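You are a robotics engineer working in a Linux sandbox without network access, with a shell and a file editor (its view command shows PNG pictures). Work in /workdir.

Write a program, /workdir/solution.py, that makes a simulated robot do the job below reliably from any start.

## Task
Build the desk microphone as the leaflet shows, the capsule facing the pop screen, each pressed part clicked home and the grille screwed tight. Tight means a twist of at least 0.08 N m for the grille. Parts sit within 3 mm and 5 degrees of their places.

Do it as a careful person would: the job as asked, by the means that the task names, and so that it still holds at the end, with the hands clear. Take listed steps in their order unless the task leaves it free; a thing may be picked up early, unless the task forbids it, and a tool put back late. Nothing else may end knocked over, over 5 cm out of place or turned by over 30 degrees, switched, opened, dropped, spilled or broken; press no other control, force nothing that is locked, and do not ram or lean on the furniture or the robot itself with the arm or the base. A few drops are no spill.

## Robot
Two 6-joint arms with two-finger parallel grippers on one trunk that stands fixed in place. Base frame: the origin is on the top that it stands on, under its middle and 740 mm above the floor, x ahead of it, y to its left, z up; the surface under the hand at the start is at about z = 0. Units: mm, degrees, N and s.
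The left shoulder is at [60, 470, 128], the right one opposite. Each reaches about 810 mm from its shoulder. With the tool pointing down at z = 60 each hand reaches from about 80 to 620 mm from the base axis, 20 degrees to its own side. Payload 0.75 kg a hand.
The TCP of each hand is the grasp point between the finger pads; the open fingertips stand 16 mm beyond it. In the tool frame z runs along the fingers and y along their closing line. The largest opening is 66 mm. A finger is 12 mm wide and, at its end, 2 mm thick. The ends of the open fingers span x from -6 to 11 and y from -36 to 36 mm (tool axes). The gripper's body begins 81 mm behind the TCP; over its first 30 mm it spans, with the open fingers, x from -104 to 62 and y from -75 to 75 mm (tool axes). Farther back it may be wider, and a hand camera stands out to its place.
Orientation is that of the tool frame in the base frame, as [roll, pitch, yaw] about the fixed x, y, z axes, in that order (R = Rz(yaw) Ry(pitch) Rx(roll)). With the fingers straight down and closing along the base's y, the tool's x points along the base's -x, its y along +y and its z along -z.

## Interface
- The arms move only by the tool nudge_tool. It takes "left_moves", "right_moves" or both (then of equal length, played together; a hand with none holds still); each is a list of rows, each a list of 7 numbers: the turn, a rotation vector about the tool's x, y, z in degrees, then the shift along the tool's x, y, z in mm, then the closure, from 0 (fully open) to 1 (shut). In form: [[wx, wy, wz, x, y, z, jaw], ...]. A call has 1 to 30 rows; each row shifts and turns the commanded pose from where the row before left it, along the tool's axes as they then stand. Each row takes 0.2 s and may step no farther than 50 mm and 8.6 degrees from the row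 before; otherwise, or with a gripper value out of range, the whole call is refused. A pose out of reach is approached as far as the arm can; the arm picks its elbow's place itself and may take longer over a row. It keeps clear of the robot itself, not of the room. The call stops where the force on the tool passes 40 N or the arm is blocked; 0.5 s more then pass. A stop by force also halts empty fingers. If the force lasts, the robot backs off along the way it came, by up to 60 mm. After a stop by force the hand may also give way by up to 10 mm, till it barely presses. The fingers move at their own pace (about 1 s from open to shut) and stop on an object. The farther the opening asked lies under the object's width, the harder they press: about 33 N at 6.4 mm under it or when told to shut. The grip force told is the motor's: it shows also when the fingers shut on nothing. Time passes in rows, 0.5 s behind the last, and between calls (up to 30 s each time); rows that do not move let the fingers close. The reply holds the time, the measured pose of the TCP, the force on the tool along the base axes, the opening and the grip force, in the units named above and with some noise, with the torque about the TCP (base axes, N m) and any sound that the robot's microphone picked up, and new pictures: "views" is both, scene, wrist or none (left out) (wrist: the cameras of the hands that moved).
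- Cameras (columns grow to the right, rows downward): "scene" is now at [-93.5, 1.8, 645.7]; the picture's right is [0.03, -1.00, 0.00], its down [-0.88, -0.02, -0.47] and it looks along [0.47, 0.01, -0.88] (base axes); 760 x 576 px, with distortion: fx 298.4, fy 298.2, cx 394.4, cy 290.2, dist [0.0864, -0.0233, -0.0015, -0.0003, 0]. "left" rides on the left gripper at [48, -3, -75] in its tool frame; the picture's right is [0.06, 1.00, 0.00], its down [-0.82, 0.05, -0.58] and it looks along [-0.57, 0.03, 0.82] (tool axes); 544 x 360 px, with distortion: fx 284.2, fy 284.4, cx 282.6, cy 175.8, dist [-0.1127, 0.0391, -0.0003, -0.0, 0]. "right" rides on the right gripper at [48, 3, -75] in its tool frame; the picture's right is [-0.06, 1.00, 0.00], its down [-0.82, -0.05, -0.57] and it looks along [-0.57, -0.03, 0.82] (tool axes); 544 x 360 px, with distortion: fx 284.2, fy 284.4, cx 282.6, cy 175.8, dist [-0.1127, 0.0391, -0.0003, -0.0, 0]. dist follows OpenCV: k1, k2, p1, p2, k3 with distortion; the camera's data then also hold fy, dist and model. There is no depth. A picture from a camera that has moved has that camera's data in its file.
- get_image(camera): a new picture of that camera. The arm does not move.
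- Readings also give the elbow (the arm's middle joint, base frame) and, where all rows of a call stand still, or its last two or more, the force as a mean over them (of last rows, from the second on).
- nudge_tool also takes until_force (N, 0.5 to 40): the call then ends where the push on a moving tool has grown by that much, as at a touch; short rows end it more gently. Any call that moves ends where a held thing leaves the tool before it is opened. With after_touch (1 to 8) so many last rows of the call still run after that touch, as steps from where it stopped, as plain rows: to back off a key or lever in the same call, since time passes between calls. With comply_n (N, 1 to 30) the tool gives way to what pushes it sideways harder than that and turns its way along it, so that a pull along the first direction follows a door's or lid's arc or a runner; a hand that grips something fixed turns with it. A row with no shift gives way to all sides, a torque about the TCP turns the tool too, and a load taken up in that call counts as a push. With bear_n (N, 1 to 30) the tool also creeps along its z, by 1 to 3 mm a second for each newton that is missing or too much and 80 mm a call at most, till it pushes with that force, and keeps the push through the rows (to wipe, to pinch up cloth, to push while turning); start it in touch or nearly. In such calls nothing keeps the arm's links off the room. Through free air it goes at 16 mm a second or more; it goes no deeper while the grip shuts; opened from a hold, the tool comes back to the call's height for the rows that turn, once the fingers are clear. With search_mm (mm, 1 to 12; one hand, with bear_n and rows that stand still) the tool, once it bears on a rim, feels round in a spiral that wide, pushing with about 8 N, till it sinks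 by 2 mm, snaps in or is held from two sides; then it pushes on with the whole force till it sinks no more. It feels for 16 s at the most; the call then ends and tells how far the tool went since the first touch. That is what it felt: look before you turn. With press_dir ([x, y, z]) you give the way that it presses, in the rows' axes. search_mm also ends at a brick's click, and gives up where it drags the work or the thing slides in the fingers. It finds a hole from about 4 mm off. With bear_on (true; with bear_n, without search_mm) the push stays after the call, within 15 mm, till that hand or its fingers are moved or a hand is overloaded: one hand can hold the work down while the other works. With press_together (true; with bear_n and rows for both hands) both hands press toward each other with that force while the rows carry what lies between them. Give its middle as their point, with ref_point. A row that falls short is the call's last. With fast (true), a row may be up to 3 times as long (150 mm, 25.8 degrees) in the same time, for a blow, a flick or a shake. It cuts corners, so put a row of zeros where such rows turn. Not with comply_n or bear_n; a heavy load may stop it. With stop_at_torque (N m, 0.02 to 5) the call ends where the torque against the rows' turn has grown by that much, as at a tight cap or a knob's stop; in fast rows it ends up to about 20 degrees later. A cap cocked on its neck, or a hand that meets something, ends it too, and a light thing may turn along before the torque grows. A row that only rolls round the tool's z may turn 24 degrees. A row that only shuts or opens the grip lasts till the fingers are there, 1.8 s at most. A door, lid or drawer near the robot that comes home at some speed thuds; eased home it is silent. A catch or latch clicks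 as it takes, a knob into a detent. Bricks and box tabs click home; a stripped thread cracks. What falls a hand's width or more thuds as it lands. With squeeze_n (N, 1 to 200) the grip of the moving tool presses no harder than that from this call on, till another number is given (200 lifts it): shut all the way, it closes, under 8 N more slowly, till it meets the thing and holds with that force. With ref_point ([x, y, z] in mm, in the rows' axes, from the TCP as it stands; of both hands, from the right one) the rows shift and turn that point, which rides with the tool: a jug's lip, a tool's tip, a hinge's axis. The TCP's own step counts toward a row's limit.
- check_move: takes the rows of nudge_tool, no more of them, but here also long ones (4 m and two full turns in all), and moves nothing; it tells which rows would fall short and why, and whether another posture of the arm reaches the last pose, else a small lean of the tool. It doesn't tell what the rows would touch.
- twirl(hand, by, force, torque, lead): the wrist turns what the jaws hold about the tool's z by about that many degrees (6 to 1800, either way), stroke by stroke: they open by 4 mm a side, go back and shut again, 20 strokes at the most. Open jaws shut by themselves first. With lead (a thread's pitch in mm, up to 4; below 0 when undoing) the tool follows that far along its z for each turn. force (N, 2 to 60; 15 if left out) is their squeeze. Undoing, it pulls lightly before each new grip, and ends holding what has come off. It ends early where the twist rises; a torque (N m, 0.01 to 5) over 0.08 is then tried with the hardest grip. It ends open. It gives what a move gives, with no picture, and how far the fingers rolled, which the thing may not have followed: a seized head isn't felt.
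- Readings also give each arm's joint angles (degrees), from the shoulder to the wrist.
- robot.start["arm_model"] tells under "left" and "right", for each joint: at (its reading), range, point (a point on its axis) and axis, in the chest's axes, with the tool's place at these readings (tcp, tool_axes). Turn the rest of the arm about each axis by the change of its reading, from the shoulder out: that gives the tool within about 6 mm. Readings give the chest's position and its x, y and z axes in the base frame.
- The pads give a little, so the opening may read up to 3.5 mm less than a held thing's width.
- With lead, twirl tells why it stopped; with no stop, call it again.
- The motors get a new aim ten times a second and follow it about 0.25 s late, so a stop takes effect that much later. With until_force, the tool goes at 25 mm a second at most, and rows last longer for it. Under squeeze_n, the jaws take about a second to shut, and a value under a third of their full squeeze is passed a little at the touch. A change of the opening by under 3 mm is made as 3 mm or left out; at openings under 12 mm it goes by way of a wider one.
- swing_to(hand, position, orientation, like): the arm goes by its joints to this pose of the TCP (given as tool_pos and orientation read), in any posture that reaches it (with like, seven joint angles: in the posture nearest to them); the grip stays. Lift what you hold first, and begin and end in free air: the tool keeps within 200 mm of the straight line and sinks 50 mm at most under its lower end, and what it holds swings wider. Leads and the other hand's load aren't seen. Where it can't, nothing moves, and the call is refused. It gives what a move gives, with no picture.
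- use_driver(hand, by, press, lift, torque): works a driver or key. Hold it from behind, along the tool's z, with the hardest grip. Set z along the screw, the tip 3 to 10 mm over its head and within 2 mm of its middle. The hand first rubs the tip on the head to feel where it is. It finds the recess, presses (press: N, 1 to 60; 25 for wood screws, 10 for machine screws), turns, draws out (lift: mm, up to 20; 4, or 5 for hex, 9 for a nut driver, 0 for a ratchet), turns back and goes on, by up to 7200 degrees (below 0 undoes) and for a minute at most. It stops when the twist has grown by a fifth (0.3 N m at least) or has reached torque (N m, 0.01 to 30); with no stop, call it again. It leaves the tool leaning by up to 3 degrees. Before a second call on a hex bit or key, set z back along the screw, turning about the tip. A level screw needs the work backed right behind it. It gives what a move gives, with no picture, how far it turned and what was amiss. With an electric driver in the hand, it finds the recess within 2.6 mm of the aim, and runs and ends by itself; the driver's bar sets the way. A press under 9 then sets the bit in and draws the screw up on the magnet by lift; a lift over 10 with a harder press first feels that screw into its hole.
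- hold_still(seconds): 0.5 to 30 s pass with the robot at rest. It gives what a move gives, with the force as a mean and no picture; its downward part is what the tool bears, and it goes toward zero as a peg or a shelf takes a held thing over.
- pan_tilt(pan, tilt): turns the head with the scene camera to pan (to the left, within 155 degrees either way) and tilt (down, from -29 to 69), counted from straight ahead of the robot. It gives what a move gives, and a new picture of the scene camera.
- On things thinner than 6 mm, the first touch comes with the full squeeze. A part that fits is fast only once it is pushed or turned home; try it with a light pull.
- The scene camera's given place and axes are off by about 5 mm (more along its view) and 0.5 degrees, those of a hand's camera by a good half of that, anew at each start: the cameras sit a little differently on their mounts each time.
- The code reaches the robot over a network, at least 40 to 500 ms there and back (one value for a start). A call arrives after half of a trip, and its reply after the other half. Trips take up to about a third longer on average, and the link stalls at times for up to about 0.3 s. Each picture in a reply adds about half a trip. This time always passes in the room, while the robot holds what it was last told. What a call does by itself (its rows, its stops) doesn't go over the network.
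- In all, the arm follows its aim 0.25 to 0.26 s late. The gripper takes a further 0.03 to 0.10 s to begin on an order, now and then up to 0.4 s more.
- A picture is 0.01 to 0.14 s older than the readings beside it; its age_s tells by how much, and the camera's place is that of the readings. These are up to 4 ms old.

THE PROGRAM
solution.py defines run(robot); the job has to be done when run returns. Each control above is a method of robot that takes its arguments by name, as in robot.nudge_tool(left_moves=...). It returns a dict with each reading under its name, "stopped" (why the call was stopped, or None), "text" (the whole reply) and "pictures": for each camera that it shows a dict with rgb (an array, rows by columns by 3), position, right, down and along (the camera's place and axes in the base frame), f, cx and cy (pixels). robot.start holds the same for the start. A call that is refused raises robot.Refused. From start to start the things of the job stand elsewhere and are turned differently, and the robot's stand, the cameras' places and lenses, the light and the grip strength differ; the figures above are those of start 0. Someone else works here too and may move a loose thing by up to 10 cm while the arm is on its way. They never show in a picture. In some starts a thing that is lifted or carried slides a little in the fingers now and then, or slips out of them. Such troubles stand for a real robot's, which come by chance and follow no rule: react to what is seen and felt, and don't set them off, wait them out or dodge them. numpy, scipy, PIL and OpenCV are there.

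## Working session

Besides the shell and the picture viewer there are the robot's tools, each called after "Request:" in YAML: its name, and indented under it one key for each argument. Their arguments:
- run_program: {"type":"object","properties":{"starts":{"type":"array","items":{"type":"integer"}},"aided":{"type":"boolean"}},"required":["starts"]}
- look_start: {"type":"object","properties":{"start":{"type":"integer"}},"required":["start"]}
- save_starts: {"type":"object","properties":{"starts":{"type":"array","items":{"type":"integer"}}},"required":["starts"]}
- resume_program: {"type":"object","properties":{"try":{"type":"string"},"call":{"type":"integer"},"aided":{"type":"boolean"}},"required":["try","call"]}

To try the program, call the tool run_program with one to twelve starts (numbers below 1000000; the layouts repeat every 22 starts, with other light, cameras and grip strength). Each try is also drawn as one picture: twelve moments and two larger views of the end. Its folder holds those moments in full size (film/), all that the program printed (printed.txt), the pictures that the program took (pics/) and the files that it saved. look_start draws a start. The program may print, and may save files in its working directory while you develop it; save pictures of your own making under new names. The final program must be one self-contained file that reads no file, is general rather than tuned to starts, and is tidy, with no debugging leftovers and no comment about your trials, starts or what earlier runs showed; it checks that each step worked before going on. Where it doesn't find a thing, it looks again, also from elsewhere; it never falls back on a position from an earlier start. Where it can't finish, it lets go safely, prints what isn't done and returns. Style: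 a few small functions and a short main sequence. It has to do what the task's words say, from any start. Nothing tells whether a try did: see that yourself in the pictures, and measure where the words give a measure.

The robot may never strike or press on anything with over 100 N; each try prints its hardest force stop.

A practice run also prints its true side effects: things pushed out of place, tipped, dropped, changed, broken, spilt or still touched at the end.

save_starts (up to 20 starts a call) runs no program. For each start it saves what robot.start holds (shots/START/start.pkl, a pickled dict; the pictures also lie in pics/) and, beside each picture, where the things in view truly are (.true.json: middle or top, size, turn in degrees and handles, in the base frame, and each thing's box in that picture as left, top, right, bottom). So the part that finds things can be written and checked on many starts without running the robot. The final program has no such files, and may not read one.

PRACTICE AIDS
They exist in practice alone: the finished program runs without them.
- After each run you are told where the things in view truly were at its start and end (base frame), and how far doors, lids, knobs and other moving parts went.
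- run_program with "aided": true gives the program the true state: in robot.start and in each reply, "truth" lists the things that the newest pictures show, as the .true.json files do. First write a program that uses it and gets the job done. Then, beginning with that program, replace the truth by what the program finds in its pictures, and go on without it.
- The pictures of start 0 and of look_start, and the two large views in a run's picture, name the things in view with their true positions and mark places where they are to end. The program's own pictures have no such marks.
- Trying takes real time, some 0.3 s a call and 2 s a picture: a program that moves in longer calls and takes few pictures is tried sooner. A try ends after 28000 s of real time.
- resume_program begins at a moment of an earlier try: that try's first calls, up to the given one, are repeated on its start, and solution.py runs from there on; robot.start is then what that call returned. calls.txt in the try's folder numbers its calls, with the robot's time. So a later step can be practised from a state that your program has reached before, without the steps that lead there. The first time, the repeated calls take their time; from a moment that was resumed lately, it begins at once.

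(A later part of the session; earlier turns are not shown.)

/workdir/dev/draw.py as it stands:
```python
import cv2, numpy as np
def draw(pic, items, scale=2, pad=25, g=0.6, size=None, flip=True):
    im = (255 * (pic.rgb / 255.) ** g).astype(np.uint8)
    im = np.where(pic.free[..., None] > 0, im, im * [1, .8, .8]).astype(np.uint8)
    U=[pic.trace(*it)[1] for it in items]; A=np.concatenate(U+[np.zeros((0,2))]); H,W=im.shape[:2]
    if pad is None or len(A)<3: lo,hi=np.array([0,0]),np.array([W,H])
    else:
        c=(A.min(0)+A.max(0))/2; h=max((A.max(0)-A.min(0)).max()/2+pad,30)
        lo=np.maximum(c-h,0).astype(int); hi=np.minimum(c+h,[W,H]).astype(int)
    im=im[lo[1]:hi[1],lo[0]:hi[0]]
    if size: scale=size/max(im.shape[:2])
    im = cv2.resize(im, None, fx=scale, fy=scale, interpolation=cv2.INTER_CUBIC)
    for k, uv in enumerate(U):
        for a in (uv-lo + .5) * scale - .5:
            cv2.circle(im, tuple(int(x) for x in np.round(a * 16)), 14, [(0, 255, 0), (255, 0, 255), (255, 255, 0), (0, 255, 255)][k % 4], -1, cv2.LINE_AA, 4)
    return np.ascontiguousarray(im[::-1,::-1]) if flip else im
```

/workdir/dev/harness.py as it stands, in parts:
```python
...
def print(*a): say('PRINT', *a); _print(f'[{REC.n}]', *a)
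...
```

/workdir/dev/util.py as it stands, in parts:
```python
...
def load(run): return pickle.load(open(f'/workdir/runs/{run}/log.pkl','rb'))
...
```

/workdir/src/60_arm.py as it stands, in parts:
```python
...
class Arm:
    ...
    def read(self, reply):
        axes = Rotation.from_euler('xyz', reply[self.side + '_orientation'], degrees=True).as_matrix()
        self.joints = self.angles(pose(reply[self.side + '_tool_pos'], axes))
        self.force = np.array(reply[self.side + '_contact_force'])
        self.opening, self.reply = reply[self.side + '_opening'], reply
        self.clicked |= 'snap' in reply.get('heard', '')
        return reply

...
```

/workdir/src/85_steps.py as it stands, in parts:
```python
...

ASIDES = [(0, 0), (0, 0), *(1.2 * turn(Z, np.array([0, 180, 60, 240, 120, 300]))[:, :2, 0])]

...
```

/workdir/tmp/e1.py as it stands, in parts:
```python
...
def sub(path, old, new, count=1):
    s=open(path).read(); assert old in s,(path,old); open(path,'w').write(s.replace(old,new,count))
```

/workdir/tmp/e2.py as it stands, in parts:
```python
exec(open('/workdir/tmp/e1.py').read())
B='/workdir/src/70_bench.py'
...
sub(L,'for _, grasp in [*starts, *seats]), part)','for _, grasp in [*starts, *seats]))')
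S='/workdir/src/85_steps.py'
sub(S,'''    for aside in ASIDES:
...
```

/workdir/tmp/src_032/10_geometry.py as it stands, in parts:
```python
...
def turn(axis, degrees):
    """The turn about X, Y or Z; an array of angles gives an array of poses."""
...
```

```bash
cd /workdir && cat tmp/s11.py; python3 tmp/s11.py '032_*' | cut -c1-260; cat dev/harness.py | head -150
```

```text
exec(open('/workdir/dev/load.py').read())
for run in sys.argv[1:]:
  for d in sorted(glob.glob(f'/workdir/runs/{run}')):
    F=pickle.load(open(d+'/fits.pkl','rb')); L=open(d+'/dev.txt').read()
    if '==== 10' not in L: continue
    L=L[L.index('==== 10'):].split('\n'); out=[]; first=None; seen=set(); last=None; h=None
    for l in L:
        m=re.search(r'fit(\d+) check_hold',l)
        if m:
            f=F[int(m[1])]
            if f['n'] not in seen:
                seen.add(f['n']); last=f['prior']
                if first is None: first=f['prior']
        if ' plan ' in l: out.append('\n    '+' '.join(l.split()[3:11]))
        if ' PICK' in l: first=None
        if re.search(r'  press \d\d',l) and first is not None:
            e=between(first,last); ray=unit(-inv(first)[:3,3]); out.append(f'[{e[3:]@ray:+.1f}|{np.linalg.norm(e[3:]-e[3:]@ray*ray):.1f} el{-np.degrees(np.arcsin(ray[2])):.0f}]'); h=None
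        m=re.search(r'press off \[\s*\S+\s+\S+\s+(\S+?)\s*\]',l)
        if m: h=float(m[1])
        if 'SOUND snap' in l: out.append('SNAP'); h=None
        if 'look foot' in l and h is not None: out.append(f'{h:.1f}'); h=None
    print(d[-11:],*out)
032_start36 
    9.5 right w7 tip None tilt 65 65 [+9.1|2.5 el69] SNAP -0.9
032_start40 
    6.4 right w7 tip None tilt 65 65 
    1.4 right w5.8 tip None tilt 20 65 [-8.8|16.8 el70] SNAP -0.5
032_start47 
    6.0 right w7 tip None tilt 65 65 [+4.0|8.3 el69] SNAP 0.1
032_start48 
    14.4 right w14 tip 91 tilt 45 46 
    6.2 left w14 tip None tilt 36 55 -0.9 [+1.1|1.0 el69] SNAP -2.2
032_start49 
    6.9 right w7 tip None tilt 65 65 [+0.7|0.2 el70] 6.7 [+0.9|2.7 el70] 5.8 [+3.6|10.4 el70] 4.8 SNAP
032_start55 
    6.7 right w7 tip None tilt 65 65 [+0.3|0.4 el70] SNAP -0.7
032_start56 
    6.3 right w7 tip None tilt 55 55 [-0.5|3.9 el73] SNAP 0.1
032_start57 
    22.2 right w14 tip 91 tilt 45 46 
    12.0 left w7 tip None tilt 36 55 -1.2 [-0.8|1.0 el35] 12.7 [-0.8|1.0 el35] 12.6 [-0.2|1.2 el35] 12.0 [-0.2|1.2 el35] 12.2 [-0.2|1.2 el35] 12.1 [-0.2|1.3 el35] 11.8 [-0.2|1.4 el35] 11.9 [-0.2|1.4 el35] 11.9 
    16.6 left w5.6 tip 91 tilt 57 34 
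    12.4 left w7 tip None tilt 36 55 -1.2 [-1.0|1.6 el43] 12.3 [-0.9|1.6 el43] 12.4 [-0.9|1.6 el43] 12.4 [-0.9|1.5 el43] 12.5 [-1.0|1.6 el43] 12.2 [-1.1|1.6 el43] 12.1 [-1.1|1.8 el43] 12.1 [-1.2|1.9 el43] 11.9 
    16.9 left w5.6 tip 91 tilt 56 35 
    12.4 left w7 tip None tilt 36 55 1.6 [+0.1|0.6 el48] SNAP -0.9
032_start59 
    8.7 right w7 tip None tilt 65 65 [-1.5|1.5 el69] 14.2 [-1.4|1.2 el69] 13.1 [-1.0|0.3 el69] 14.9 [-0.6|0.5 el69] 7.7 [-0.0|2.1 el69] 15.0 [+0.4|3.7 el69] 15.3 [-0.1|5.2 el69] 7.2 [-0.5|4.6 el69] 14.8 
    30.9 right w5.8 tip None tilt 58 58 
    1.2 right w5.8 tip None tilt 3 58 [+1.0|1.5 el69] SNAP 1.4
032_start60 
    6.4 right w7 tip None tilt 65 65 [+0.4|0.7 el70] 14.6 [+0.4|0.7 el70] 14.3 [-0.3|0.7 el70] 15.3 [-0.2|0.7 el70] 10.1 [-0.5|1.3 el70] 14.9 [-0.5|1.1 el70] 15.0 [-0.5|1.1 el70] 15.9 [-0.5|1.1 el70] 14.5 
    31.1 right w5.7 tip None tilt 64 64 
    1.4 right w5.7 tip None tilt 1 64 [-0.4|1.2 el70] 15.9 [-0.4|1.2 el70] 9.3 [+0.0|1.6 el70] 13.8 [-0.1|1.1 el70] 8.9 [+0.1|1.4 el70] 16.2 [+0.4|2.0 el70] 8.7 [+0.7|2.8 el70] 16.7 [+0.6|3.5 el70] 16.2 
    31.0 right w5.7 tip None tilt 62 63 
    1.4 right w5.7 tip None tilt 0 63 [+0.6|2.9 el70] 5.7 [+1.3|4.9 el70] 5.5 [+2.2|7.4 el70] 8.1 [+1.5|7.2 el70] 17.6 [+3.4|9.9 el70] 15.1 [+2.0|12.9 el70] 18.4 [+3.1|10.3 el70] 16.6 [+3.1|9.7 el70] SNAP 1.6
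032_start61 
    3.2 right w14 tip None tilt 45 45 [+0.1|0.1 el78] SNAP -0.6
032_start65 
    3.8 right w7 tip None tilt 45 45 [+0.2|0.2 el78] SNAP -1.0


# ================================================================ development harness
import pickle, os, sys, time, traceback, glob
sys.path.insert(0, '/workdir/dev')
from draw import draw
np.set_printoptions(precision=2, suppress=True, linewidth=220)
TRUE = {'foot': 'microphone foot', 'rack': 'parts rack', 'leaflet': 'microphone leaflet'}
class Rec:
    def __init__(s, robot):
        s._r = robot; s.start = robot.start; s.Refused = robot.Refused; s.n = 0; s.t = robot.start['time']; s.truth = {}; s.note(robot.start); s.log = []; s.last=robot.start
    def note(s, r):
        for t in r.get('truth') or []: s.truth[t['name']] = t
    def __getattr__(s, n):
        if n.startswith('__'): raise AttributeError(n)
        f = getattr(s._r, n)
        def g(**k):
            if s.n > 1150: raise SystemError('too many calls')
            try: r = f(**k)
            except s.Refused as e: say('REFUSED', n, e); s.n += 1; raise
            s.n += 1; s.t = r.get('time', s.t); s.note(r); s.last=r
            s.log.append((n, k, {a: b for a, b in r.items() if a != 'pictures'}))
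            if r.get('heard'): say('   SOUND', r['heard'])
            if n == 'twirl': say('   twirl', r[k['hand'] + '_tool_pos'], r['stopped'], r.get('fingers rolled'))
            elif r.get('stopped'): say('   STOPPED', r['stopped'])
            return r
        return g
REC = None; FITS = []; SEARCHES = []
LOGF = None
def say(*a):
    global LOGF
    LOGF = LOGF or open('dev.txt', 'w')
    _print(f'[{REC.n} {REC.t:.0f}]' if REC else '', *a, file=LOGF, flush=True)
_print = print
def print(*a): say('PRINT', *a); _print(f'[{REC.n}]', *a)
def picdata(p): return dict(png=cv2.imencode('.png', p.rgb)[1], free=np.packbits(p.free), lens=p.lens, dist=p.distortion, camera=p.camera.copy())
def coverdata(cover): return [(c.round,c.half,c.frame,c.bore,c.mark) for c in cover]
_fit = Picture.fit
def fit(self, shape, prior, covariance, cover=(), tries=40):
    t = time.process_time(); out = _fit(self, shape, prior, covariance, cover, tries)
    if tries != 40: return out
    fr = sys._getframe(2); name = getattr(sys._getframe(1).f_locals.get('self'), 'name', '?')
    say(f'  fit{len(FITS)} {fr.f_code.co_name} {name} q={out[0]:.2f} d', between(prior, out[1]), 'prior', np.sqrt(np.diag(covariance)).round(1), f'{time.process_time()-t:.1f}s')
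    im = draw(self, [(shape, out[1], cover)], size=400, pad=20)
    cv2.putText(im, f'{len(FITS)} {name} {out[0]:.2f}', (4, 16), 0, .55, (255, 255, 0), 1, cv2.LINE_AA)
    os.makedirs('fits', exist_ok=True); cv2.imwrite(f'fits/{len(FITS):03d}.jpg', im[..., ::-1])
    FITS.append(dict(picdata(self), name=name, fn=fr.f_code.co_name, prior=prior, cov=covariance, out=out, cover=coverdata(cover), n=REC.n))
    return out
Picture.fit = fit
traced_slot = Picture.slot_turn
def slot_turn(self, *a):
    r = traced_slot(self, *a)
    if sys._getframe(2).f_code.co_name != 'sharpen': say('      slot', r)
    return r
Picture.slot_turn = slot_turn
def truth_of(thing): return REC.truth.get(TRUE.get(thing.name, thing.name))
def miss(thing, T=None):
    t = truth_of(thing)
    if t is None: return '?'
    p = apply(thing.pose() if T is None else T, thing.points()); d = (p.min(0) + p.max(0)) / 2 - t['centre']
    return f'{np.linalg.norm(d[:2]):.0f}' + ('!!' if np.linalg.norm(d[:2]) > 20 and thing.name != 'leaflet' else '')
def wrap(main):
    def run(robot):
        global REC
        REC = Rec(robot)
        try: main(REC)
        except Exception: say(traceback.format_exc()); _print(traceback.format_exc()[-900:])
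        pickle.dump(FITS, open('fits.pkl', 'wb')); pickle.dump(REC.log, open('calls.pkl', 'wb'))
        _print('calls', REC.n, 'time', REC.t, 'cpu', round(time.process_time()))
    return run
Rec.__getstate__ = lambda s: {}
def traced(owner, name, after=None, before=None):
    f = owner[name] if isinstance(owner, dict) else getattr(owner, name)
    def g(*a, **k):
        if before: before(*a, **k)
        r = f(*a, **k)
        if after: after(r, *a, **k)
        return r
    if isinstance(owner, dict): owner[name] = g
    else: setattr(owner, name, g)
G = globals(); AIM = [None]
def _cmd(r, arm, commands, **k):
    extra = [l for l in arm.reply['text'].split('\n') if not re.match(r'(left_|right_|time|chest|head|left joints|right joints|truth|stops so far)', l) and l.strip()]
    if AIM[0] is not None:
        T, p = AIM[0]; say('     ', sys._getframe(2).f_code.co_name, 'off', apply(arm.tool(), [p])[0] - apply(T, [p])[0], 'rot', between(T, arm.tool())[:3].round(1), 'F', arm.force, 'op', arm.opening, *extra)
    elif extra and 'views' not in k: say('     ', *extra)
traced(Arm, 'command', _cmd)
def _aim(arm, T, p=PAD, *a, **k): AIM[0] = (T, p)
def _noaim(*a, **k): AIM[0] = None
traced(Arm, 'settle', _noaim, _aim)
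traced(Arm, 'press', _noaim, lambda arm, p, depth, *a, **k: (_aim(arm, shift(z=-depth) @ arm.tool(), p), say('    press', round(depth, 1))))
traced(Arm, 'follow', None, _noaim)
traced(Arm, 'grip', lambda r, arm, o, **k: say('    grip', round(o, 1), '->', arm.opening, arm.reply[arm.side + '_grasp_force']))
def show(w): return f'{w.cost:.1f} {w.arm.side} w{w.grasp.width} tip {w.tip} tilt {lean(w.start @ turn(X, 180)):.0f} {lean(w.goal @ turn(X, 180)):.0f} {w.arm.solve(w.start).round()} {w.arm.solve(w.goal).round()} to {w.goal[:3, 3].round()}'
traced(G, 'plan', lambda w, b, p, **k: say('  plan', show(w)))
for _n in ('pick', 'set_down', 'fit_on', 'push_home', 'screw_down', 'inspect', 'locate'):
    traced(G, _n, None, lambda b, p, *a, _n=_n: say(' ' + _n.upper(), p.name))
traced(G, 'sweep', None, lambda b, ps: [p for p in ps if p not in b.standing] and say(' SWEEP', [p.name for p in ps if p not in b.standing]))
def _best(r, s):
    r = r[0] if r else (0,)
    if r[0] > 0.1: say(f'    search {s.thing.name} {r[0]:.2f} at', r[1][:3, 3].round(), f'lean {lean(r[1]):.0f} miss', miss(s.thing, r[1]))
    else: say(f'    search {s.thing.name} {r[0]:.2f}')
traced(Search, 'finds', _best)
traced(Bench, 'place', lambda r, b, t, T, rest, sg: sg == 3 and say('    placed', t.name, T[:3, 3].round(), f'lean {lean(T):.0f} miss', miss(t)))
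traced(G, 'still_there', lambda r, b, p, t: r or t not in b.standing or say(f'    doubt {t.name} {t.score:.2f} miss', miss(t)))
HEAD = []
def _head(p, b, pan, tilt):
    say('   head', pan, tilt); HEAD.append((p, REC.n))
traced(G, 'head_picture', _head, lambda *a: _noaim())
def _survey(r, b):
    say('  survey', ' '.join(f'{t.name.split()[-1]}:' + (f'{t.score:.2f}/{miss(t)}' if t in b.standing else 'NONE') for t in b.loose))
    p, n = HEAD[0]; HEAD.clear(); os.makedirs('heads', exist_ok=True)
    cv2.imwrite(f'heads/{n:04d}.jpg', draw(p, [(t.solids(), inv(p.camera) @ t.pose()) for t in b.standing], scale=2, pad=None, flip=False)[..., ::-1])
traced(G, 'survey', _survey)
def _seated(r, b, p):
    if p in b.standing and sys._getframe(2).f_code.co_name == 'advance' and np.linalg.norm((p.pose() - b.foot.pose() @ p.seat)[:3, 3]) < 40:
        say('   seated', r, 'home', p.home, between(b.foot.pose() @ b.seat(p, p.pose()), p.pose()))
traced(Bench, 'seated', _seated)
traced(Bench, 'join', lambda r, b, p: say('  JOINED', p.name, truth_of(p) and {k: v for k, v in truth_of(p).items() if k in ('centre', 'yaw', 'size')}))
class Pk(pickle.Pickler):
    def persistent_id(s, o):
        if o is REC: return 'REC'
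        if isinstance(o, type) and G.get(o.__name__) is o and o.__name__ != 'Rotation': return o.__name__
class Up(pickle.Unpickler):
    def persistent_load(s, n): return G[n]
def checkpoint(bench, part):
    for arm in bench.arms: arm.reply = {a: b for a, b in arm.reply.items() if a != 'pictures'}
    k = bench.parts.index(part)
    with open(f'ck{k}.pkl', 'wb') as f: Pk(f).dump((bench, k, REC.n, REC.t))
    say(f'==== {k} {part.name}')
traced(G, 'install', None, checkpoint)
def restore(robot):
    """the newest checkpoint whose arms stand as the robot does now"""
    for path in sorted(glob.glob('/workdir/runs/*/ck*.pkl'), key=os.path.getmtime)[::-1][:900]:
        try: bench, k, n, t = Up(open(path, 'rb')).load()
        except Exception: continue
        if all(np.abs(np.array(a.reply[a.side + '_tool_pos']) - robot.start[a.side + '_tool_pos']).max() < 15 for a in bench.arms) and abs(t - robot.start['time']) < 1:
            robot.n = n; say('restored', path)
            for old, new in zip([bench.foot, *bench.parts], [make_foot(), *make_parts()]):
                if old in bench.parts[k:]:
                    for key, v in new.__dict__.items():
                        if key not in ('spot', 'rest', 'home', 'fitted', 'laid', 'astray', 'not_at', 'score', 'views', 'wound'): setattr(old, key, v)
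            return bench, k
    raise Exception('no checkpoint')
_run = run
def main(robot):
    if robot.start['time'] == 0: return _run(robot)
    bench, k = restore(robot)
    try:
        for part in bench.parts[k:k + UPTO]: install(bench, part)
```

```bash
cd /workdir && cat src/75_finding.py
```

```text
# ---------------------------------------------------------------- finding things in a picture

GRID = 3  # mm between the places that are tried
PLACES = np.stack(np.meshgrid(np.arange(-360, 660, GRID), np.arange(-540, 540, GRID), [0.0]), -1)[:, :, 0]
LIKELY, SURE = 0.2, 0.3  # the scores from which a find is worth a closer look, and is taken without one
HEAD_VIEWS = (0, 69), (0, 45), (50, 65), (-50, 65), (150, 65)


def oddness(means, tint):
    """How unlike a tint the means of Picture.tints are; about 1 is still the same."""
    looks = np.concatenate([means[..., :3], np.sqrt(abs(means[..., 3:4] - means[..., :1] ** 2))], -1)
    return np.linalg.norm((looks - tint) / ([0.3, 0.08, 0.1, 0.15] + np.abs(tint) * [0.25, 0.5, 0.6, 0.2]), axis=-1)


def box_sum(image, mm):
    return cv2.boxFilter(image, -1, (int(mm / GRID) | 1,) * 2, normalize=False)


class Search:
    """The search for one thing in one picture.

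    Colours and bare table round about tell where to try, the outline tells whether it is there.
    In a hand's picture it keeps to the surroundings of the aim, the point that was looked at.
    """

    def __init__(self, bench, picture, thing, aim=None):
        self.bench, self.picture, self.thing, self.aim, self.view = bench, picture, thing, aim, inv(picture.camera)
        self.others = others = bench.fixed() + bench.solids([thing, *bench.parts] if thing is bench.rack else [thing])
        self.cover, self.places = moved(others, self.view), PLACES.copy()
        plates = moved(bench.foot.shape[:1], bench.foot.pose()) if bench.foot in bench.standing and thing.astray else []
        for plate in plates:
            self.places[plate.distance(PLACES + 10 * Z) < 0, 2] = PLATE
        screens = [solid for solid in others if not any((solid.frame == plate.frame).all() for plate in plates)]
        self.open = picture.free * (1 - self.shade(screens))
        near = self.pixels(PLACES[np.linalg.norm(PLACES - [200, 0, 0], axis=-1) < 330])
        u, v = near[picture.shows(near)].round().astype(int).T
        table = self.open[v, u] * (1 - self.shade(plates)[v, u]) > 0
        self.tints = picture.tints((v[table], u[table]) if table.sum() > 100 else picture.free > 0)
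        grey = np.exp(-((self.tints[..., :3] / np.float32([0.9, 0.16, 0.16])) ** 2).sum(-1) ** 2)
        smooth = 1 - cv2.dilate(picture.edge_maps().max(0), np.ones((2, 2))) ** 10
        self.bare = np.maximum(grey, self.shade(plates)) * smooth

    def shade(self, solids):
        return cv2.dilate(self.picture.silhouette(solids, self.view), np.ones((5, 5))).astype(np.float32)

    def pixels(self, points):
        seen = apply(self.view, points.reshape(-1, 3))
        return np.where(seen[:, 2:] > 40, self.picture.project(seen), -9).reshape(*points.shape[:-1], 2)

    def span(self, T, mm):
        """How many pixels so many mm are at T."""
        return int(mm * self.picture.lens[0, 0] / np.linalg.norm((self.view @ T)[:3, 3])) + 1

    def proposals(self, rest, count):
        """The places that suit the thing best."""
        size = np.ptp(apply(rest, self.thing.points()), axis=0)
        width, around = 0.9 * np.sqrt(size[0] * size[1]), size[:2].max() + 0.7 * size[2] + 6
        at = self.pixels(self.places + size[2] / 2 * Z).astype(np.float32)
        seen, tints, bare = (cv2.remap(image, at, None, cv2.INTER_LINEAR)
                             for image in (self.open, self.tints * self.open[..., None], self.bare * self.open))
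        area = box_sum(seen, width) + 0.01
        rim, bare_rim = (box_sum(image, around + 24) - box_sum(image, around) + 5 for image in (seen, bare))
        odd = 0.6 * oddness(box_sum(tints, width) / area[..., None], self.thing.tint) + 2 * (1 - area / area.max()) ** 2
        odd += 2 * (1 - bare_rim / rim) + 3 * (box_sum(bare, width) / area) ** 2
        for place in self.thing.not_at:
            odd[np.linalg.norm(PLACES[..., :2] - place, axis=-1) < 25] = np.inf
        if self.aim is not None:
            aside = np.linalg.norm((PLACES - self.aim)[..., :2], axis=-1)
            odd[aside > 180] = np.inf
            yield self.places[np.unravel_index(aside.argmin(), aside.shape)]
        for _ in range(count):
            row, column = np.unravel_index(odd.argmin(), odd.shape)
            if odd[row, column] < 3.3:
                yield self.places[row, column]
            cv2.circle(odd, (int(column), int(row)), int(0.9 * width / GRID), 9, -1)

    def rate(self, T, reach):
        """Slides the thing from T onto the edges near by: its score and its pose, at the same height."""
        shape, eye = [*self.thing.shape, *self.thing.grain], self.picture.camera[:3, 3]
        votes, seen = self.picture.slide(shape, self.view @ T, reach, self.cover)
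        middle = self.thing.points().mean(0)
        before, after = apply(T, [middle])[0], apply(self.picture.camera @ seen, [middle])[0]
        return votes, pose(eye + (after - eye) * (before - eye)[2] / (after - eye)[2] - before) @ T

    def in_view(self, T):
        """The share of its outline that shows if the thing is at T."""
        seen, shape = self.view @ T, self.thing.shape
        return self.picture.trace(shape, seen, self.cover)[3].sum() / outline(shape, inv(seen)[:3, 3])[2].sum()

    def judge(self, T, reach=3):
        """How surely the thing is at T, by its outline, its colours and what is round it, with that pose trimmed."""
        votes, T = self.rate(T, reach)
        inside = self.picture.silhouette(self.thing.shape, self.view @ T)
        rim = (cv2.dilate(inside, np.ones((15, 15))) - cv2.dilate(inside, np.ones((7, 7)))) * self.open
        if not inside.any() or votes <= 0:
            return 0, T
        odd = oddness(np.average(self.tints[inside > 0], 0, self.open[inside > 0] + 0.02), self.thing.tint)
        alone = ((rim * self.bare).sum() + 20) / (rim.sum() + 20)
        return votes * np.sqrt(self.in_view(T)) * np.exp(-odd ** 2 / 6) * (0.25 + 0.75 * alone), T

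    def has_room(self, T, height):
        """Whether all else leaves room for the thing at T, at that height above its lowest point."""
        points = apply(T, self.thing.points())
        core = (0.7 * points + 0.3 * points.mean(0)) * [1, 1, 0] + (points[:, 2].min() + height) * Z
        return all(solid.distance(core).min() > 0 for solid in self.others)

    def on_table(self, rest):
        """Poses in which the thing may rest in that way."""
        radius = np.linalg.norm(np.ptp(apply(rest, self.thing.points())[:, :2], axis=0)) / 2
        for place in self.proposals(rest, 3 if radius > 70 else 6):
            pixels = self.span(pose(place), radius)
            step = np.clip(300 / pixels, 8, 15)
            tries = [self.rate(T, int(0.6 * pixels) + 4) for T in self.turned(pose(place) @ rest, rest, step)]
            for _, T in sorted(tries, key=lambda t: -t[0])[:3]:
                finer = T @ inv(rest) @ turn(Z, step / 3 * np.arange(-2, 3)) @ rest
                yield max((self.rate(F, int(0.1 * pixels) + 2) for F in finer), key=lambda t: t[0])[1]

    def turned(self, T, rest, step):
        """All the different poses that come of turning the thing on the spot."""
        span = 360 / len(self.thing.turns) if abs(rest[2, 2]) > 0.9 else 360
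        return T @ inv(rest) @ turn(Z, np.arange(0, span, step)) @ rest

    def finds(self):
        """What was found, the likeliest first: scores, poses, and the parts of the poses that are the rests."""
        bench, thing, upright = self.bench, self.thing, []
        if thing.berth is not None and bench.rack in bench.standing:
            upright += [T for T in bench.rack.pose() @ turn(Z, HALF_TURN) @ thing.berth if self.has_room(T, 25)]
        if thing.astray:
            upright += [bench.foot.pose() @ thing.seat @ shift(z=z) for z in (1, thing.depth)]
        finds = [(*self.judge(T, self.span(T, 15)), shift(z=T[2, 3])) for T in upright
                 if all(np.linalg.norm(T[:2, 3] - place) > 25 for place in thing.not_at)]
        for rest in thing.rests():
            finds += [(*self.judge(T), rest) for T in self.on_table(rest) if self.has_room(T, 5)]
        if thing is bench.leaflet:
            finds = [(score, T, rest) for score, T, rest in finds if T[:3, 1] @ T[:3, 3] > 0]  # it faces the robot
        return sorted(finds, key=lambda find: -find[0] * (0.8 if lean(find[1]) > 150 else 1))

    def sharpen(self, T, rest):
        """In a close picture: the score and the pose of the best fit near T."""
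        A = np.column_stack([between(rest, twist(v) @ rest) for v in np.eye(6)])
        covariance = A * np.square([0.3, 0.3, 5, 3, 3, 0.5]) @ A.T
        quality, seen, _ = self.thing.fit(self.picture, self.view @ T, covariance, self.cover, 6)
        T = self.picture.camera @ seen
        return np.sqrt(quality * self.judge(T, 1)[0]), T


def notice(bench, picture, thing, needed, aim=None):
    """Searches a picture for a thing and notes where it is; tells whether it was found."""
    for score, T, rest in Search(bench, picture, thing, aim).finds()[:1]:
        if score > needed:
            bench.place(thing, T, rest, 6)
            thing.score = score if aim is None else 0
            return True
    return False


def still_there(bench, picture, thing):
    """Whether a picture from the head leaves no doubt that a thing is where it was."""
    if thing not in bench.standing:
        return False
    search = Search(bench, picture, thing)
    if search.in_view(thing.pose()) < 0.5 or (thing in bench.parts and bench.seated(thing)):
        return True
    before, thing.score = thing.score, search.judge(thing.pose(), 5)[0]
    return thing.score > max(0.7 * before, 0.15)


def head_picture(bench, pan, tilt):
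    """A picture from the head, whose camera is set right by the foot once the hands have measured that."""
    picture = Picture(bench.robot.pan_tilt(pan=pan, tilt=tilt)['pictures']['scene'])
    if bench.foot in bench.standing and bench.foot.spot.sigma[0] < 4:
        score, T = Search(bench, picture, bench.foot).judge(bench.foot.pose(), 9)
        if score > max(0.8 * bench.foot.score, SURE):
            picture.camera[:3, 3] += (bench.foot.pose() - T)[:3, 3]
    return picture


def survey(bench):
    """Parks the arms and turns the head until every loose thing is either where it was or found anew."""
    for arm in bench.arms:
        bench.park(arm)
    picture = functools.cache(lambda view: head_picture(bench, *view))
    held = [arm.load for arm in bench.arms]
    parts = [thing for thing in bench.loose if thing in bench.parts and thing not in held]
    for group in ([bench.foot, bench.leaflet, bench.rack], parts):
        missing = [thing for thing in group if not still_there(bench, picture(HEAD_VIEWS[0]), thing)]
        for view, needed in itertools.product(HEAD_VIEWS, (0.5, 0.4, SURE, LIKELY)):
            missing = [thing for thing in missing if not notice(
                bench, picture(view), thing, max(needed, SURE * (thing in (bench.foot, bench.rack))))]
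    bench.standing = [thing for thing in bench.standing if thing not in missing]


def approach(bench, arms, point, distance, thing=None, margin=25):
    """Brings the camera of the handiest arm to look at a point, at a thing from a new side; gives that arm."""
    views = [(cost + np.linalg.norm(point - arm.shoulder) / 60, arm, T) for arm in arms
             for cost, T in bench.viewpoints(arm, point, distance, thing, margin)[:12]]
    for _, arm, T in sorted(views, key=lambda view: view[0]):
        if permitted(bench, arm, T):
            if thing:
                thing.views += (T,)
            bench.go(arm, T, margin)
            return arm
    return None


def sweep(bench, parts):
    """Looks all over the table with the hands' cameras for those of the parts that the head does not see."""
    for aim in np.array(list(itertools.product((320, 60), (-330, -110, 110, 330), [0.0]))):
        missing = [part for part in parts if part not in bench.standing]
        arm = missing and approach(bench, bench.arms, aim, 320)
        if arm:
            picture = arm.picture()
            for part in missing:
                notice(bench, picture, part, SURE, aim)


def inspect(bench, part):
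    """Looks closely at a part, from further sides while in doubt; tells whether it is there, or near by."""
    aim, searches, guesses = part.middle(), [], []
    for needed in (0.42, 0.25, LIKELY):
        arm = approach(bench, bench.arms, aim, 170 + np.ptp(part.points()) / 2, part)
        if arm is None:
            break
        search = Search(bench, arm.picture(), part, aim)
        searches.append(search)
        guesses += [(search.sharpen(T, rest)[1], rest) for _, T, rest in search.finds()[:6]]
        scores = [np.mean([each.sharpen(*guess)[0] for each in searches]) for guess in guesses]
        if max(scores, default=0) > needed:
            bench.place(part, *guesses[np.argmax(scores)], 3)
            if (bench.review if bench.seated(part) else bench.look)(arm, part, search.picture):
                return True
    return False


def locate(bench, part):
    """Makes sure of where everything is, and of the foot and the part exactly."""
    survey(bench)
    if bench.foot.spot.sigma[0] > 4:
        arm = approach(bench, bench.arms, bench.foot.middle(), 260, bench.foot)
        if not (arm and bench.look(arm, bench.foot)):
            raise Trouble('the foot is not where it seemed to be')
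    if bench.holder() or (bench.seated(part) and not part.astray):
        return
    sweep(bench, [part])
    if part not in bench.standing:
        part.astray, part.not_at = True, ()
        raise Trouble(f'the {part.name} is nowhere to be seen')
    seemed = part.middle()[:2]
    if not inspect(bench, part):
        part.not_at += (seemed,)
        bench.standing.remove(part)
        raise Trouble(f'the {part.name} is not where it seemed to be')
```

```bash
cd /workdir && cat tmp/r1.py; ls -t tmp/*.txt tmp/*.log 2>/dev/null | head; cat dev/t5.py; sed -n 150,175p dev/harness.py
```

```text
exec(open('/workdir/dev/load.py').read())
import time
permitted=lambda b,a,t: True
Arm.barred=lambda s,p: []
seen={}
for p in sorted(glob.glob('/workdir/runs/02[2-8]_*/ck0.pkl')+glob.glob('/workdir/runs/032_*/ck0.pkl'))[::-1]:
    run=p.split('/')[-2]; n=int(run.split('start')[1])%22
    if n in seen: continue
    try: b=ck(run,0)[0]
    except Exception as e: continue
    if len(b.standing)==14: seen[n]=b
t0=time.process_time()
for n,b in sorted(seen.items()):
    out=[]
    for k,part in enumerate(b.parts):
        s=''
        try:
            for _ in range(4):
                w=plan(b,part); s+=f'{w.cost:.0f}'+('' if k not in(4,10) else f'{w.arm.side[0]}{w.grasp.width}')
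                a=w.arm; a.joints=PARKED.copy(); a.opening=66; a.load=None
                b.route(a,a.solve(w.start@shift(z=-BACK_OFF)))
                a.joints=a.solve(shift(z=25)@w.start); a.opening=w.grasp.width; a.load=part; a.held=inv(w.start)@part.pose(); b.standing.remove(part)
                b.route(a,a.solve(shift(z=25 if w.tip is not None else part.depth+part.above+HOVER)@w.goal))
                T=w.goal@a.held; a.load=None; a.opening=66; a.joints=PARKED.copy()
                if w.tip is None: b.standing.append(part); break
                s+='>'; rest=part.resting(w.tip); yaw = heading(T[:3, 2]) if 30 < w.tip < 150 else heading(T[:3, 1]) - 90
                b.put(part, rest, [*(T[:2, 3] - (turn(Z, yaw) @ rest)[:2, 3]), yaw], [2, 2, 3])
            if part.clicks or part.screws:
                top = shift(z=part.points()[:, 2].max() + 3)
                G=[Grasp(shift(z=48) @ turn(Y, 180), 50)] if part.screws else [Grasp(top @ turn(Y, 180 + t) @ shift(*-END), 0, abs(t) / 5) for t in UPRIGHT]
                tops=holds(b,part,b.foot.pose()@part.seat@shift(z=part.play/2),G,lift=0,support=b.foot)
                if not tops: s+='(notop)'
        except Trouble as e:
            s+='!'+str(e); a.load=None; a.joints=PARKED.copy()
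            if part not in b.standing: b.standing.append(part)
        out.append(s); b.join(part)
    print(n,*out,flush=True)
print(time.process_time()-t0)
tmp/r1_new.txt
tmp/r1_old.txt
tmp/h4b.txt
tmp/h4a.txt
tmp/o10.txt
tmp/o1.txt

        for part in bench.parts[k:k + UPTO]: install(bench, part)
    except Trouble as t: print('Stopped', t)
    clear_hands(bench)
UPTO = 11
run = wrap(main)
```

```bash
cd /workdir && python3 dev/brief.py 032_start57 10 75 | cut -c1-220
```

```text
[611 1035] ==== 10 pop screen
[611 1035] LOCATE pop screen
[614 1042] INSPECT pop screen
[618 1046] placed pop screen [ 236. -252. 6.] lean 0 miss 3
fit189 look screen 0.70 -0.1 0.0 -0.1 -0.1 0.1 -0.3
[630 1046] plan 22.2 right w14 tip 91 tilt 45 46 [ 65. 26. 103. -22. 95. -20.] [ 66. 60. 44. 39. 57. -79.] to [249. 173. 19.]
[630 1046] PICK pop screen
fit190 look screen 0.74 -0.0 -0.0 -0.1 0.0 2.2 0.1
[637 1067] grip 0 -> 12.9 27.6
fit191 chec screen 0.75 -0.5 -0.3 0.4 -0.1 -0.3 -0.0 /0.80
[640 1071] fit193 <genexpr> rack q=0.30 d [ 0. -0. 0. 0. 0. 0.] prior [2. 3. 4. 5. 5. 1.] 0.0s
[640 1071] fit194 <genexpr> rack q=0.15 d [ 0.02 0.07 0.47 0.23 -0.56 0. ] prior [2. 3. 4. 5. 5. 1.] 0.1s
[640 1071] SET_DOWN pop screen
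fit195 chec screen 0.75 0.2 0.2 -0.0 -0.2 0.0 0.0 /0.77
[646 1090] press 4 settled [0.58 0.7 0.67][ 0.1 -0.1 -0. ]
      (0.2,0.1)2.9/0 (0.2,-0.1)1.6/1 (0.2,-0.2)0.4/4 (0.8,0.2)0.2/2 (0.6,-0.2)-1.2/5 (0.7,-0.2)-1.2/7 (0.7,-0.4)-1.2/16
[660 1102] LOCATE pop screen
[663 1110] INSPECT pop screen
[667 1114] placed pop screen [224. 211. 8.] lean 91 miss 13
fit197 look screen 0.67 -0.0 0.0 -0.0 0.1 -0.1 0.1
[671 1114] plan 12.0 left w7 tip None tilt 36 55 [59. 38. 83. -1. 95. 1.] [104. 15. 117. -71. 56. 124.] to [119. 42. 84.]
[671 1114] PICK pop screen
fit198 look screen 0.72 -0.0 -0.0 -0.0 -0.1 0.5 2.0
[684 1146] grip 0 -> 5.6 28.0
fit199 chec screen 0.56 0.1 0.0 -0.1 0.0 0.1 0.4 /0.59
[687 1149] fit201 <genexpr> rack q=0.30 d [ 0. -0. 0. -0. 0. 0.] prior [2. 3. 4. 5. 5. 1.] 0.0s
[687 1149] fit202 <genexpr> rack q=0.30 d [-0. 0. 0. 0. 0. 0.] prior [2. 3. 4. 5. 5. 1.] 0.0s
[687 1149] FIT_ON pop screen
fit203 chec screen 0.38 -0.1 0.1 0.0 -0.1 0.1 -0.1 /0.53 /0.51 /0.49 /0.51
fit208 look foot 0.38 0.2 0.2 0.3 -0.4 2.4 -1.1
fit209 chec screen 0.55 0.0 -0.0 -0.0 0.0 0.1 0.0 /0.56
fit211 look foot 0.51 0.2 0.0 -0.1 -0.0 0.6 -0.3
[694 1168] press 16.7 settled [ 0.4 0.18 -0.28][-0.2 -0.2 0.1]
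      (-0.1,-0.1)14.7/2 (0.3,-0.6)12.5/3 (0.6,-1.3)12.8/5 (0.9,-1.9)12.7/9 (1.2,-1.9)12.7/15
fit212 chec screen 0.52 0.1 0.1 -0.0 -0.0 0.1 -0.1 /0.54 /0.56 /0.53 /0.53
fit217 look foot 0.54 0.1 0.0 -0.0 0.0 0.1 -0.1
fit218 chec screen 0.57 -0.0 0.1 -0.0 -0.1 -0.0 0.0 /0.57
fit220 look foot 0.55 0.1 0.0 0.0 -0.1 -0.1 -0.1
[707 1184] press 16.3 settled [-0.27 0.29 -0.69][-0.1 0.1 0.2]
      (0.2,-0.4)14.0/0 (0.4,-1.1)12.6/4 (0.5,-1.2)12.6/4 (0.8,-1.9)12.6/10 (0.8,-1.9)12.6/14
fit221 chec screen 0.45 0.2 0.1 -0.0 -0.0 0.2 -0.1 /0.51 /0.52 /0.50 /0.40
fit226 look foot 0.54 0.1 0.0 0.0 0.0 0.1 -0.0
fit227 chec screen 0.51 -0.0 0.0 0.0 -0.0 -0.0 0.0 /0.52 /0.54 /0.53 /0.41
fit232 look foot 0.59 0.1 -0.0 0.0 -0.1 0.0 0.0
[720 1200] press 17.2 settled [ 0.04 -0.03 0.24][0.1 0.2 0.3]
      (0.1,-0.0)14.6/2 (0.4,-0.8)12.2/2 (0.9,-1.4)12.1/5 (1.2,-1.7)12.0/12 (1.2,-1.7)12.0/13
fit233 chec screen 0.50 -0.0 0.0 -0.0 -0.0 -0.0 -0.0 /0.52 /0.53 /0.49 /0.38
fit238 look foot 0.56 0.1 0.0 0.0 -0.1 -0.2 -0.1
fit239 chec screen 0.52 -0.0 0.0 -0.0 -0.0 -0.0 0.0 /0.54 /0.57 /0.56 /0.45
fit244 look foot 0.59 0.1 0.0 0.0 0.1 0.1 0.1
[735 1222] press 17.2 settled [-0.13 -0.04 0.16][-0. 0.1 0.2]
      (-0.1,-0.3)15.1/0 (0.2,-0.4)12.0/2 (0.8,-2.0)12.2/7 (1.1,-2.4)12.2/11 (1.1,-2.3)12.2/15
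fit245 chec screen 0.51 -0.1 0.0 0.0 0.0 -0.1 -0.0 /0.53 /0.53 /0.50 /0.40
fit250 look foot 0.60 0.1 0.0 0.0 -0.0 -0.2 0.0
fit251 chec screen 0.53 -0.0 0.0 -0.0 -0.0 -0.0 0.0 /0.55 /0.59 /0.54 /0.44
fit256 look foot 0.59 0.0 0.0 0.0 0.0 0.1 0.0
[748 1239] press 17.3 settled [-0.05 0.28 0.32][-0.1 0. 0.4]
      (0.2,0.6)14.7/1 (0.5,-0.1)12.4/3 (0.9,-0.7)12.3/4 (1.1,-1.7)12.2/11 (1.2,-1.7)12.1/15
fit257 chec screen 0.54 0.1 0.1 -0.0 -0.0 0.1 -0.1 /0.55 /0.54 /0.51 /0.46
fit262 look foot 0.57 0.1 -0.0 0.0 0.1 -0.1 0.1
fit263 chec screen 0.54 0.0 0.0 -0.0 -0.0 0.0 -0.0 /0.54 /0.55 /0.54 /0.54
fit268 look foot 0.61 0.1 0.0 0.0 -0.1 0.1 -0.1
[762 1260] press 17.1 settled [ 0.17 -0.29 0.11][ 0.1 -0.2 -0.1]
      (-0.1,-0.2)14.8/1 (0.2,-0.2)12.1/1 (0.6,-1.3)11.8/6 (0.7,-1.3)11.8/12 (0.8,-1.3)11.8/14
fit269 chec screen 0.50 0.1 0.0 -0.0 0.0 0.1 -0.0 /0.52 /0.52 /0.50 /0.41
fit274 look foot 0.57 0.1 0.0 0.0 -0.0 0.0 -0.1
fit275 chec screen 0.54 0.0 0.0 -0.0 -0.0 0.0 0.0 /0.54 /0.56 /0.51 /0.42
fit280 look foot 0.61 0.0 0.0 0.0 0.1 0.1 -0.0
[774 1276] press 17.2 settled [-0. -0.17 0.24][ 0.1 0. -0.2]
      (-0.1,-0.1)14.0/0 (0.3,-1.5)12.0/6 (0.6,-1.6)11.9/6 (0.7,-1.9)11.9/10 (0.7,-1.9)11.9/13
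fit281 chec screen 0.52 -0.1 0.0 0.0 0.0 -0.0 -0.0 /0.53 /0.54 /0.51 /0.45
fit286 look foot 0.58 0.0 0.0 -0.0 -0.0 -0.2 -0.0
fit287 chec screen 0.53 -0.0 0.0 0.0 -0.0 -0.0 0.0 /0.53 /0.55 /0.54 /0.42
fit292 look foot 0.62 0.0 0.0 0.0 0.0 0.1 0.0
[787 1294] press 16.6 settled [-0.13 -0.27 -0.43][ 0.2 -0. 0.1]
```

```bash
cd /workdir && cp -r src tmp/src_034a && python3 - <<'E'
exec(open('/workdir/tmp/e1.py').read())
sub('src/85_steps.py',"ASIDES = [(0, 0), (0, 0), *(1.2 * turn(Z, np.array([0, 180, 60, 240, 120, 300]))[:, :2, 0])]",
"ASIDES = [far * turn(Z, way)[:2, 0] for far, step in ((0, 180), (1.2, 90), (2.5, 45)) for way in range(0, 360, step)]")
E
cat tmp/e1.py; dev/build.sh dev/t5.py; python3 - <<'E'
exec(open('/workdir/dev/load.py').read())
print(np.array(ASIDES))
E
cat tmp/r1_new.txt
```

```text
import re
def sub(path, old, new, count=1):
    s=open(path).read(); assert old in s,(path,old); open(path,'w').write(s.replace(old,new,count))
1924 solution.py
[[ 0.    0.  ]
 [-0.    0.  ]
 [ 1.2   0.  ]
 [ 0.    1.2 ]
 [-1.2   0.  ]
 [-0.   -1.2 ]
 [ 2.5   0.  ]
 [ 1.77  1.77]
 [ 0.    2.5 ]
 [-1.77  1.77]
 [-2.5   0.  ]
 [-1.77 -1.77]
 [-0.   -2.5 ]
 [ 1.77 -1.77]]
0 0 0 0 0 1r26 0 0 1 2 5 1r14
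1 0 0 1 0 2r26 0 0 1 3 4 1r14
2 0 1 1 4 0r26 1 1 0 3 6 6r7
3 0 1 1 1 0r26 1 1 0 9 4 5r7
4 1 0 0 0 8r12 0 0 1 6>1 4 13r14>5l14
5 1 0 0 1 0r26 0 1 0 9>4 5 7r7
6 0 0 1 1 1l26 1 1 1 4 4 1l14
7 0 0 0 1 0r26 0 0 0 6>2 6 4r7
8 1 0 0 0 2l26 1 0 8 6>1 5 5l7
9 0 0 0 0 0r26 0 0 1 7>3 5 6r7
10 2 1 0 0 1l26 1 0 1 6 5 6l7
11 0 1 1 1 0r26 1 1 1 8 4 7r7
12 0 0 0 0 1r26 0 0 1 2 5 6r7
13 1 0 1 0 0r26 0 0 0 2 4 14r7
14 0 0 0 0 1r26 0 0 1 7 5 10r7
15 0 0 0 0 0r26 0 0 1 4 4 17r7
16 0 0 0 0 0r26 0 1 0 7>3 5 8r7
17 0 0 0 0 1r26 0 0 1 7>2 5 3r14
18 0 0 0 0 0r26 1 1 1 15>7 4 6r7
19 0 0 0 0 1r26 1 1 0 2 5 4r7
20 2 1 0 0 0r26 0 1 0 5 5 2r14
21 0 0 0 0 0r26 0 0 1 5 5 4r7
329.632567257
```

Request:
resume_program:
  try: "032_start57"
  call: 611
  aided: true

```text
start 57: the program ran to its end; ended at 1181 s after 68 calls; force stops 0; side effects: none; picture: runs/034_start57/film.png
truly, at the start (base frame, mm): microphone foot middle [172.0, 7.0, 37.0], turned -29.0 degrees; stem tube middle [88.0, -160.0, 15.0], turned 16.0 degrees; rubber damper middle [149.0, 342.0, 6.0], turned 71.0 degrees; brass band middle [21.0, 179.0, 5.0], turned -28.0 degrees; body sleeve middle [325.0, 25.0, 32.0], turned 172.0 degrees; gain knob middle [324.0, -235.0, 9.0], turned -163.0 degrees; bottom cup middle [141.0, 190.0, 13.0], turned -86.0 degrees; circuit board middle [247.0, -148.0, 37.0], turned -96.0 degrees; capsule deck middle [27.0, -268.0, 12.0], turned 152.0 degrees; capsule middle [345.0, -118.0, 6.0], turned -84.0 degrees; grille middle [377.0, -319.0, 25.0], turned -146.0 degrees; pop screen middle [236.0, -253.0, 109.0], turned -96.0 degrees; microphone leaflet middle [493.0, -41.0, 133.0], turned -88.0 degrees; parts rack middle [241.0, -203.0, 10.0], turned -96.0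 degrees
truly, at the end (base frame, mm): microphone foot middle [172.0, 7.0, 37.0], turned -29.0 degrees; stem tube middle [202.0, -10.0, 33.0], turned 18.0 degrees; rubber damper middle [202.0, -10.0, 53.0], turned 14.0 degrees; brass band middle [203.0, -10.0, 73.0], turned 1.0 degrees; body sleeve middle [202.0, -10.0, 110.0], turned 159.0 degrees; gain knob middle [146.0, -15.0, 29.0], turned -180.0 degrees; bottom cup middle [202.0, -10.0, 73.0], turned -29.0 degrees; capsule deck middle [202.0, -10.0, 147.0], turned 151.0 degrees; grille middle [202.0, -10.0, 184.0], turned -11.0 degrees; pop screen middle [119.0, 36.0, 122.0], turned -30.0 degrees; parts rack middle [240.0, -204.0, 10.0], turned -96.0 degrees
calls 679 time 1180.7 cpu 63
```

Request:
resume_program:
  try: "032_start47"
  call: 554
  aided: true

```text
start 47: the program ran to its end; ended at 1254 s after 169 calls; force stops 0; side effects: none; picture: runs/035_start47/film.png
truly, at the start (base frame, mm): microphone foot middle [175.0, -56.0, 37.0], turned -96.0 degrees; stem tube middle [50.0, 319.0, 15.0], turned -58.0 degrees; rubber damper middle [30.0, 163.0, 6.0], turned 54.0 degrees; brass band middle [134.0, 247.0, 5.0], turned 54.0 degrees; body sleeve middle [294.0, 97.0, 32.0], turned 169.0 degrees; gain knob middle [-6.0, -308.0, 9.0], turned -125.0 degrees; bottom cup middle [139.0, 106.0, 13.0], turned -172.0 degrees; circuit board middle [242.0, -234.0, 37.0], turned -107.0 degrees; capsule deck middle [305.0, -82.0, 12.0], turned 154.0 degrees; capsule middle [3.0, -119.0, 6.0], turned 173.0 degrees; grille middle [62.0, -245.0, 25.0], turned 12.0 degrees; pop screen middle [212.0, -335.0, 109.0], turned -107.0 degrees; microphone leaflet middle [480.0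, 25.0, 133.0], turned -88.0 degrees; parts rack middle [226.0, -287.0, 10.0], turned -107.0 degrees
truly, at the end (base frame, mm): microphone foot middle [178.0, -58.0, 37.0], turned -98.0 degrees; brass band middle [173.0, -93.0, 73.0], turned 22.0 degrees; body sleeve middle [173.0, -92.0, 110.0], turned 138.0 degrees; gain knob middle [148.0, -42.0, 29.0], turned -123.0 degrees; capsule deck middle [173.0, -93.0, 147.0], turned 82.0 degrees; grille middle [173.0, -93.0, 184.0], turned -135.0 degrees; pop screen middle [186.0, 1.0, 122.0], turned -98.0 degrees; parts rack middle [225.0, -288.0, 10.0], turned -107.0 degrees
[574] Trying again: the grille slipped out of the fingers.
calls 723 time 1254.0 cpu 61
```

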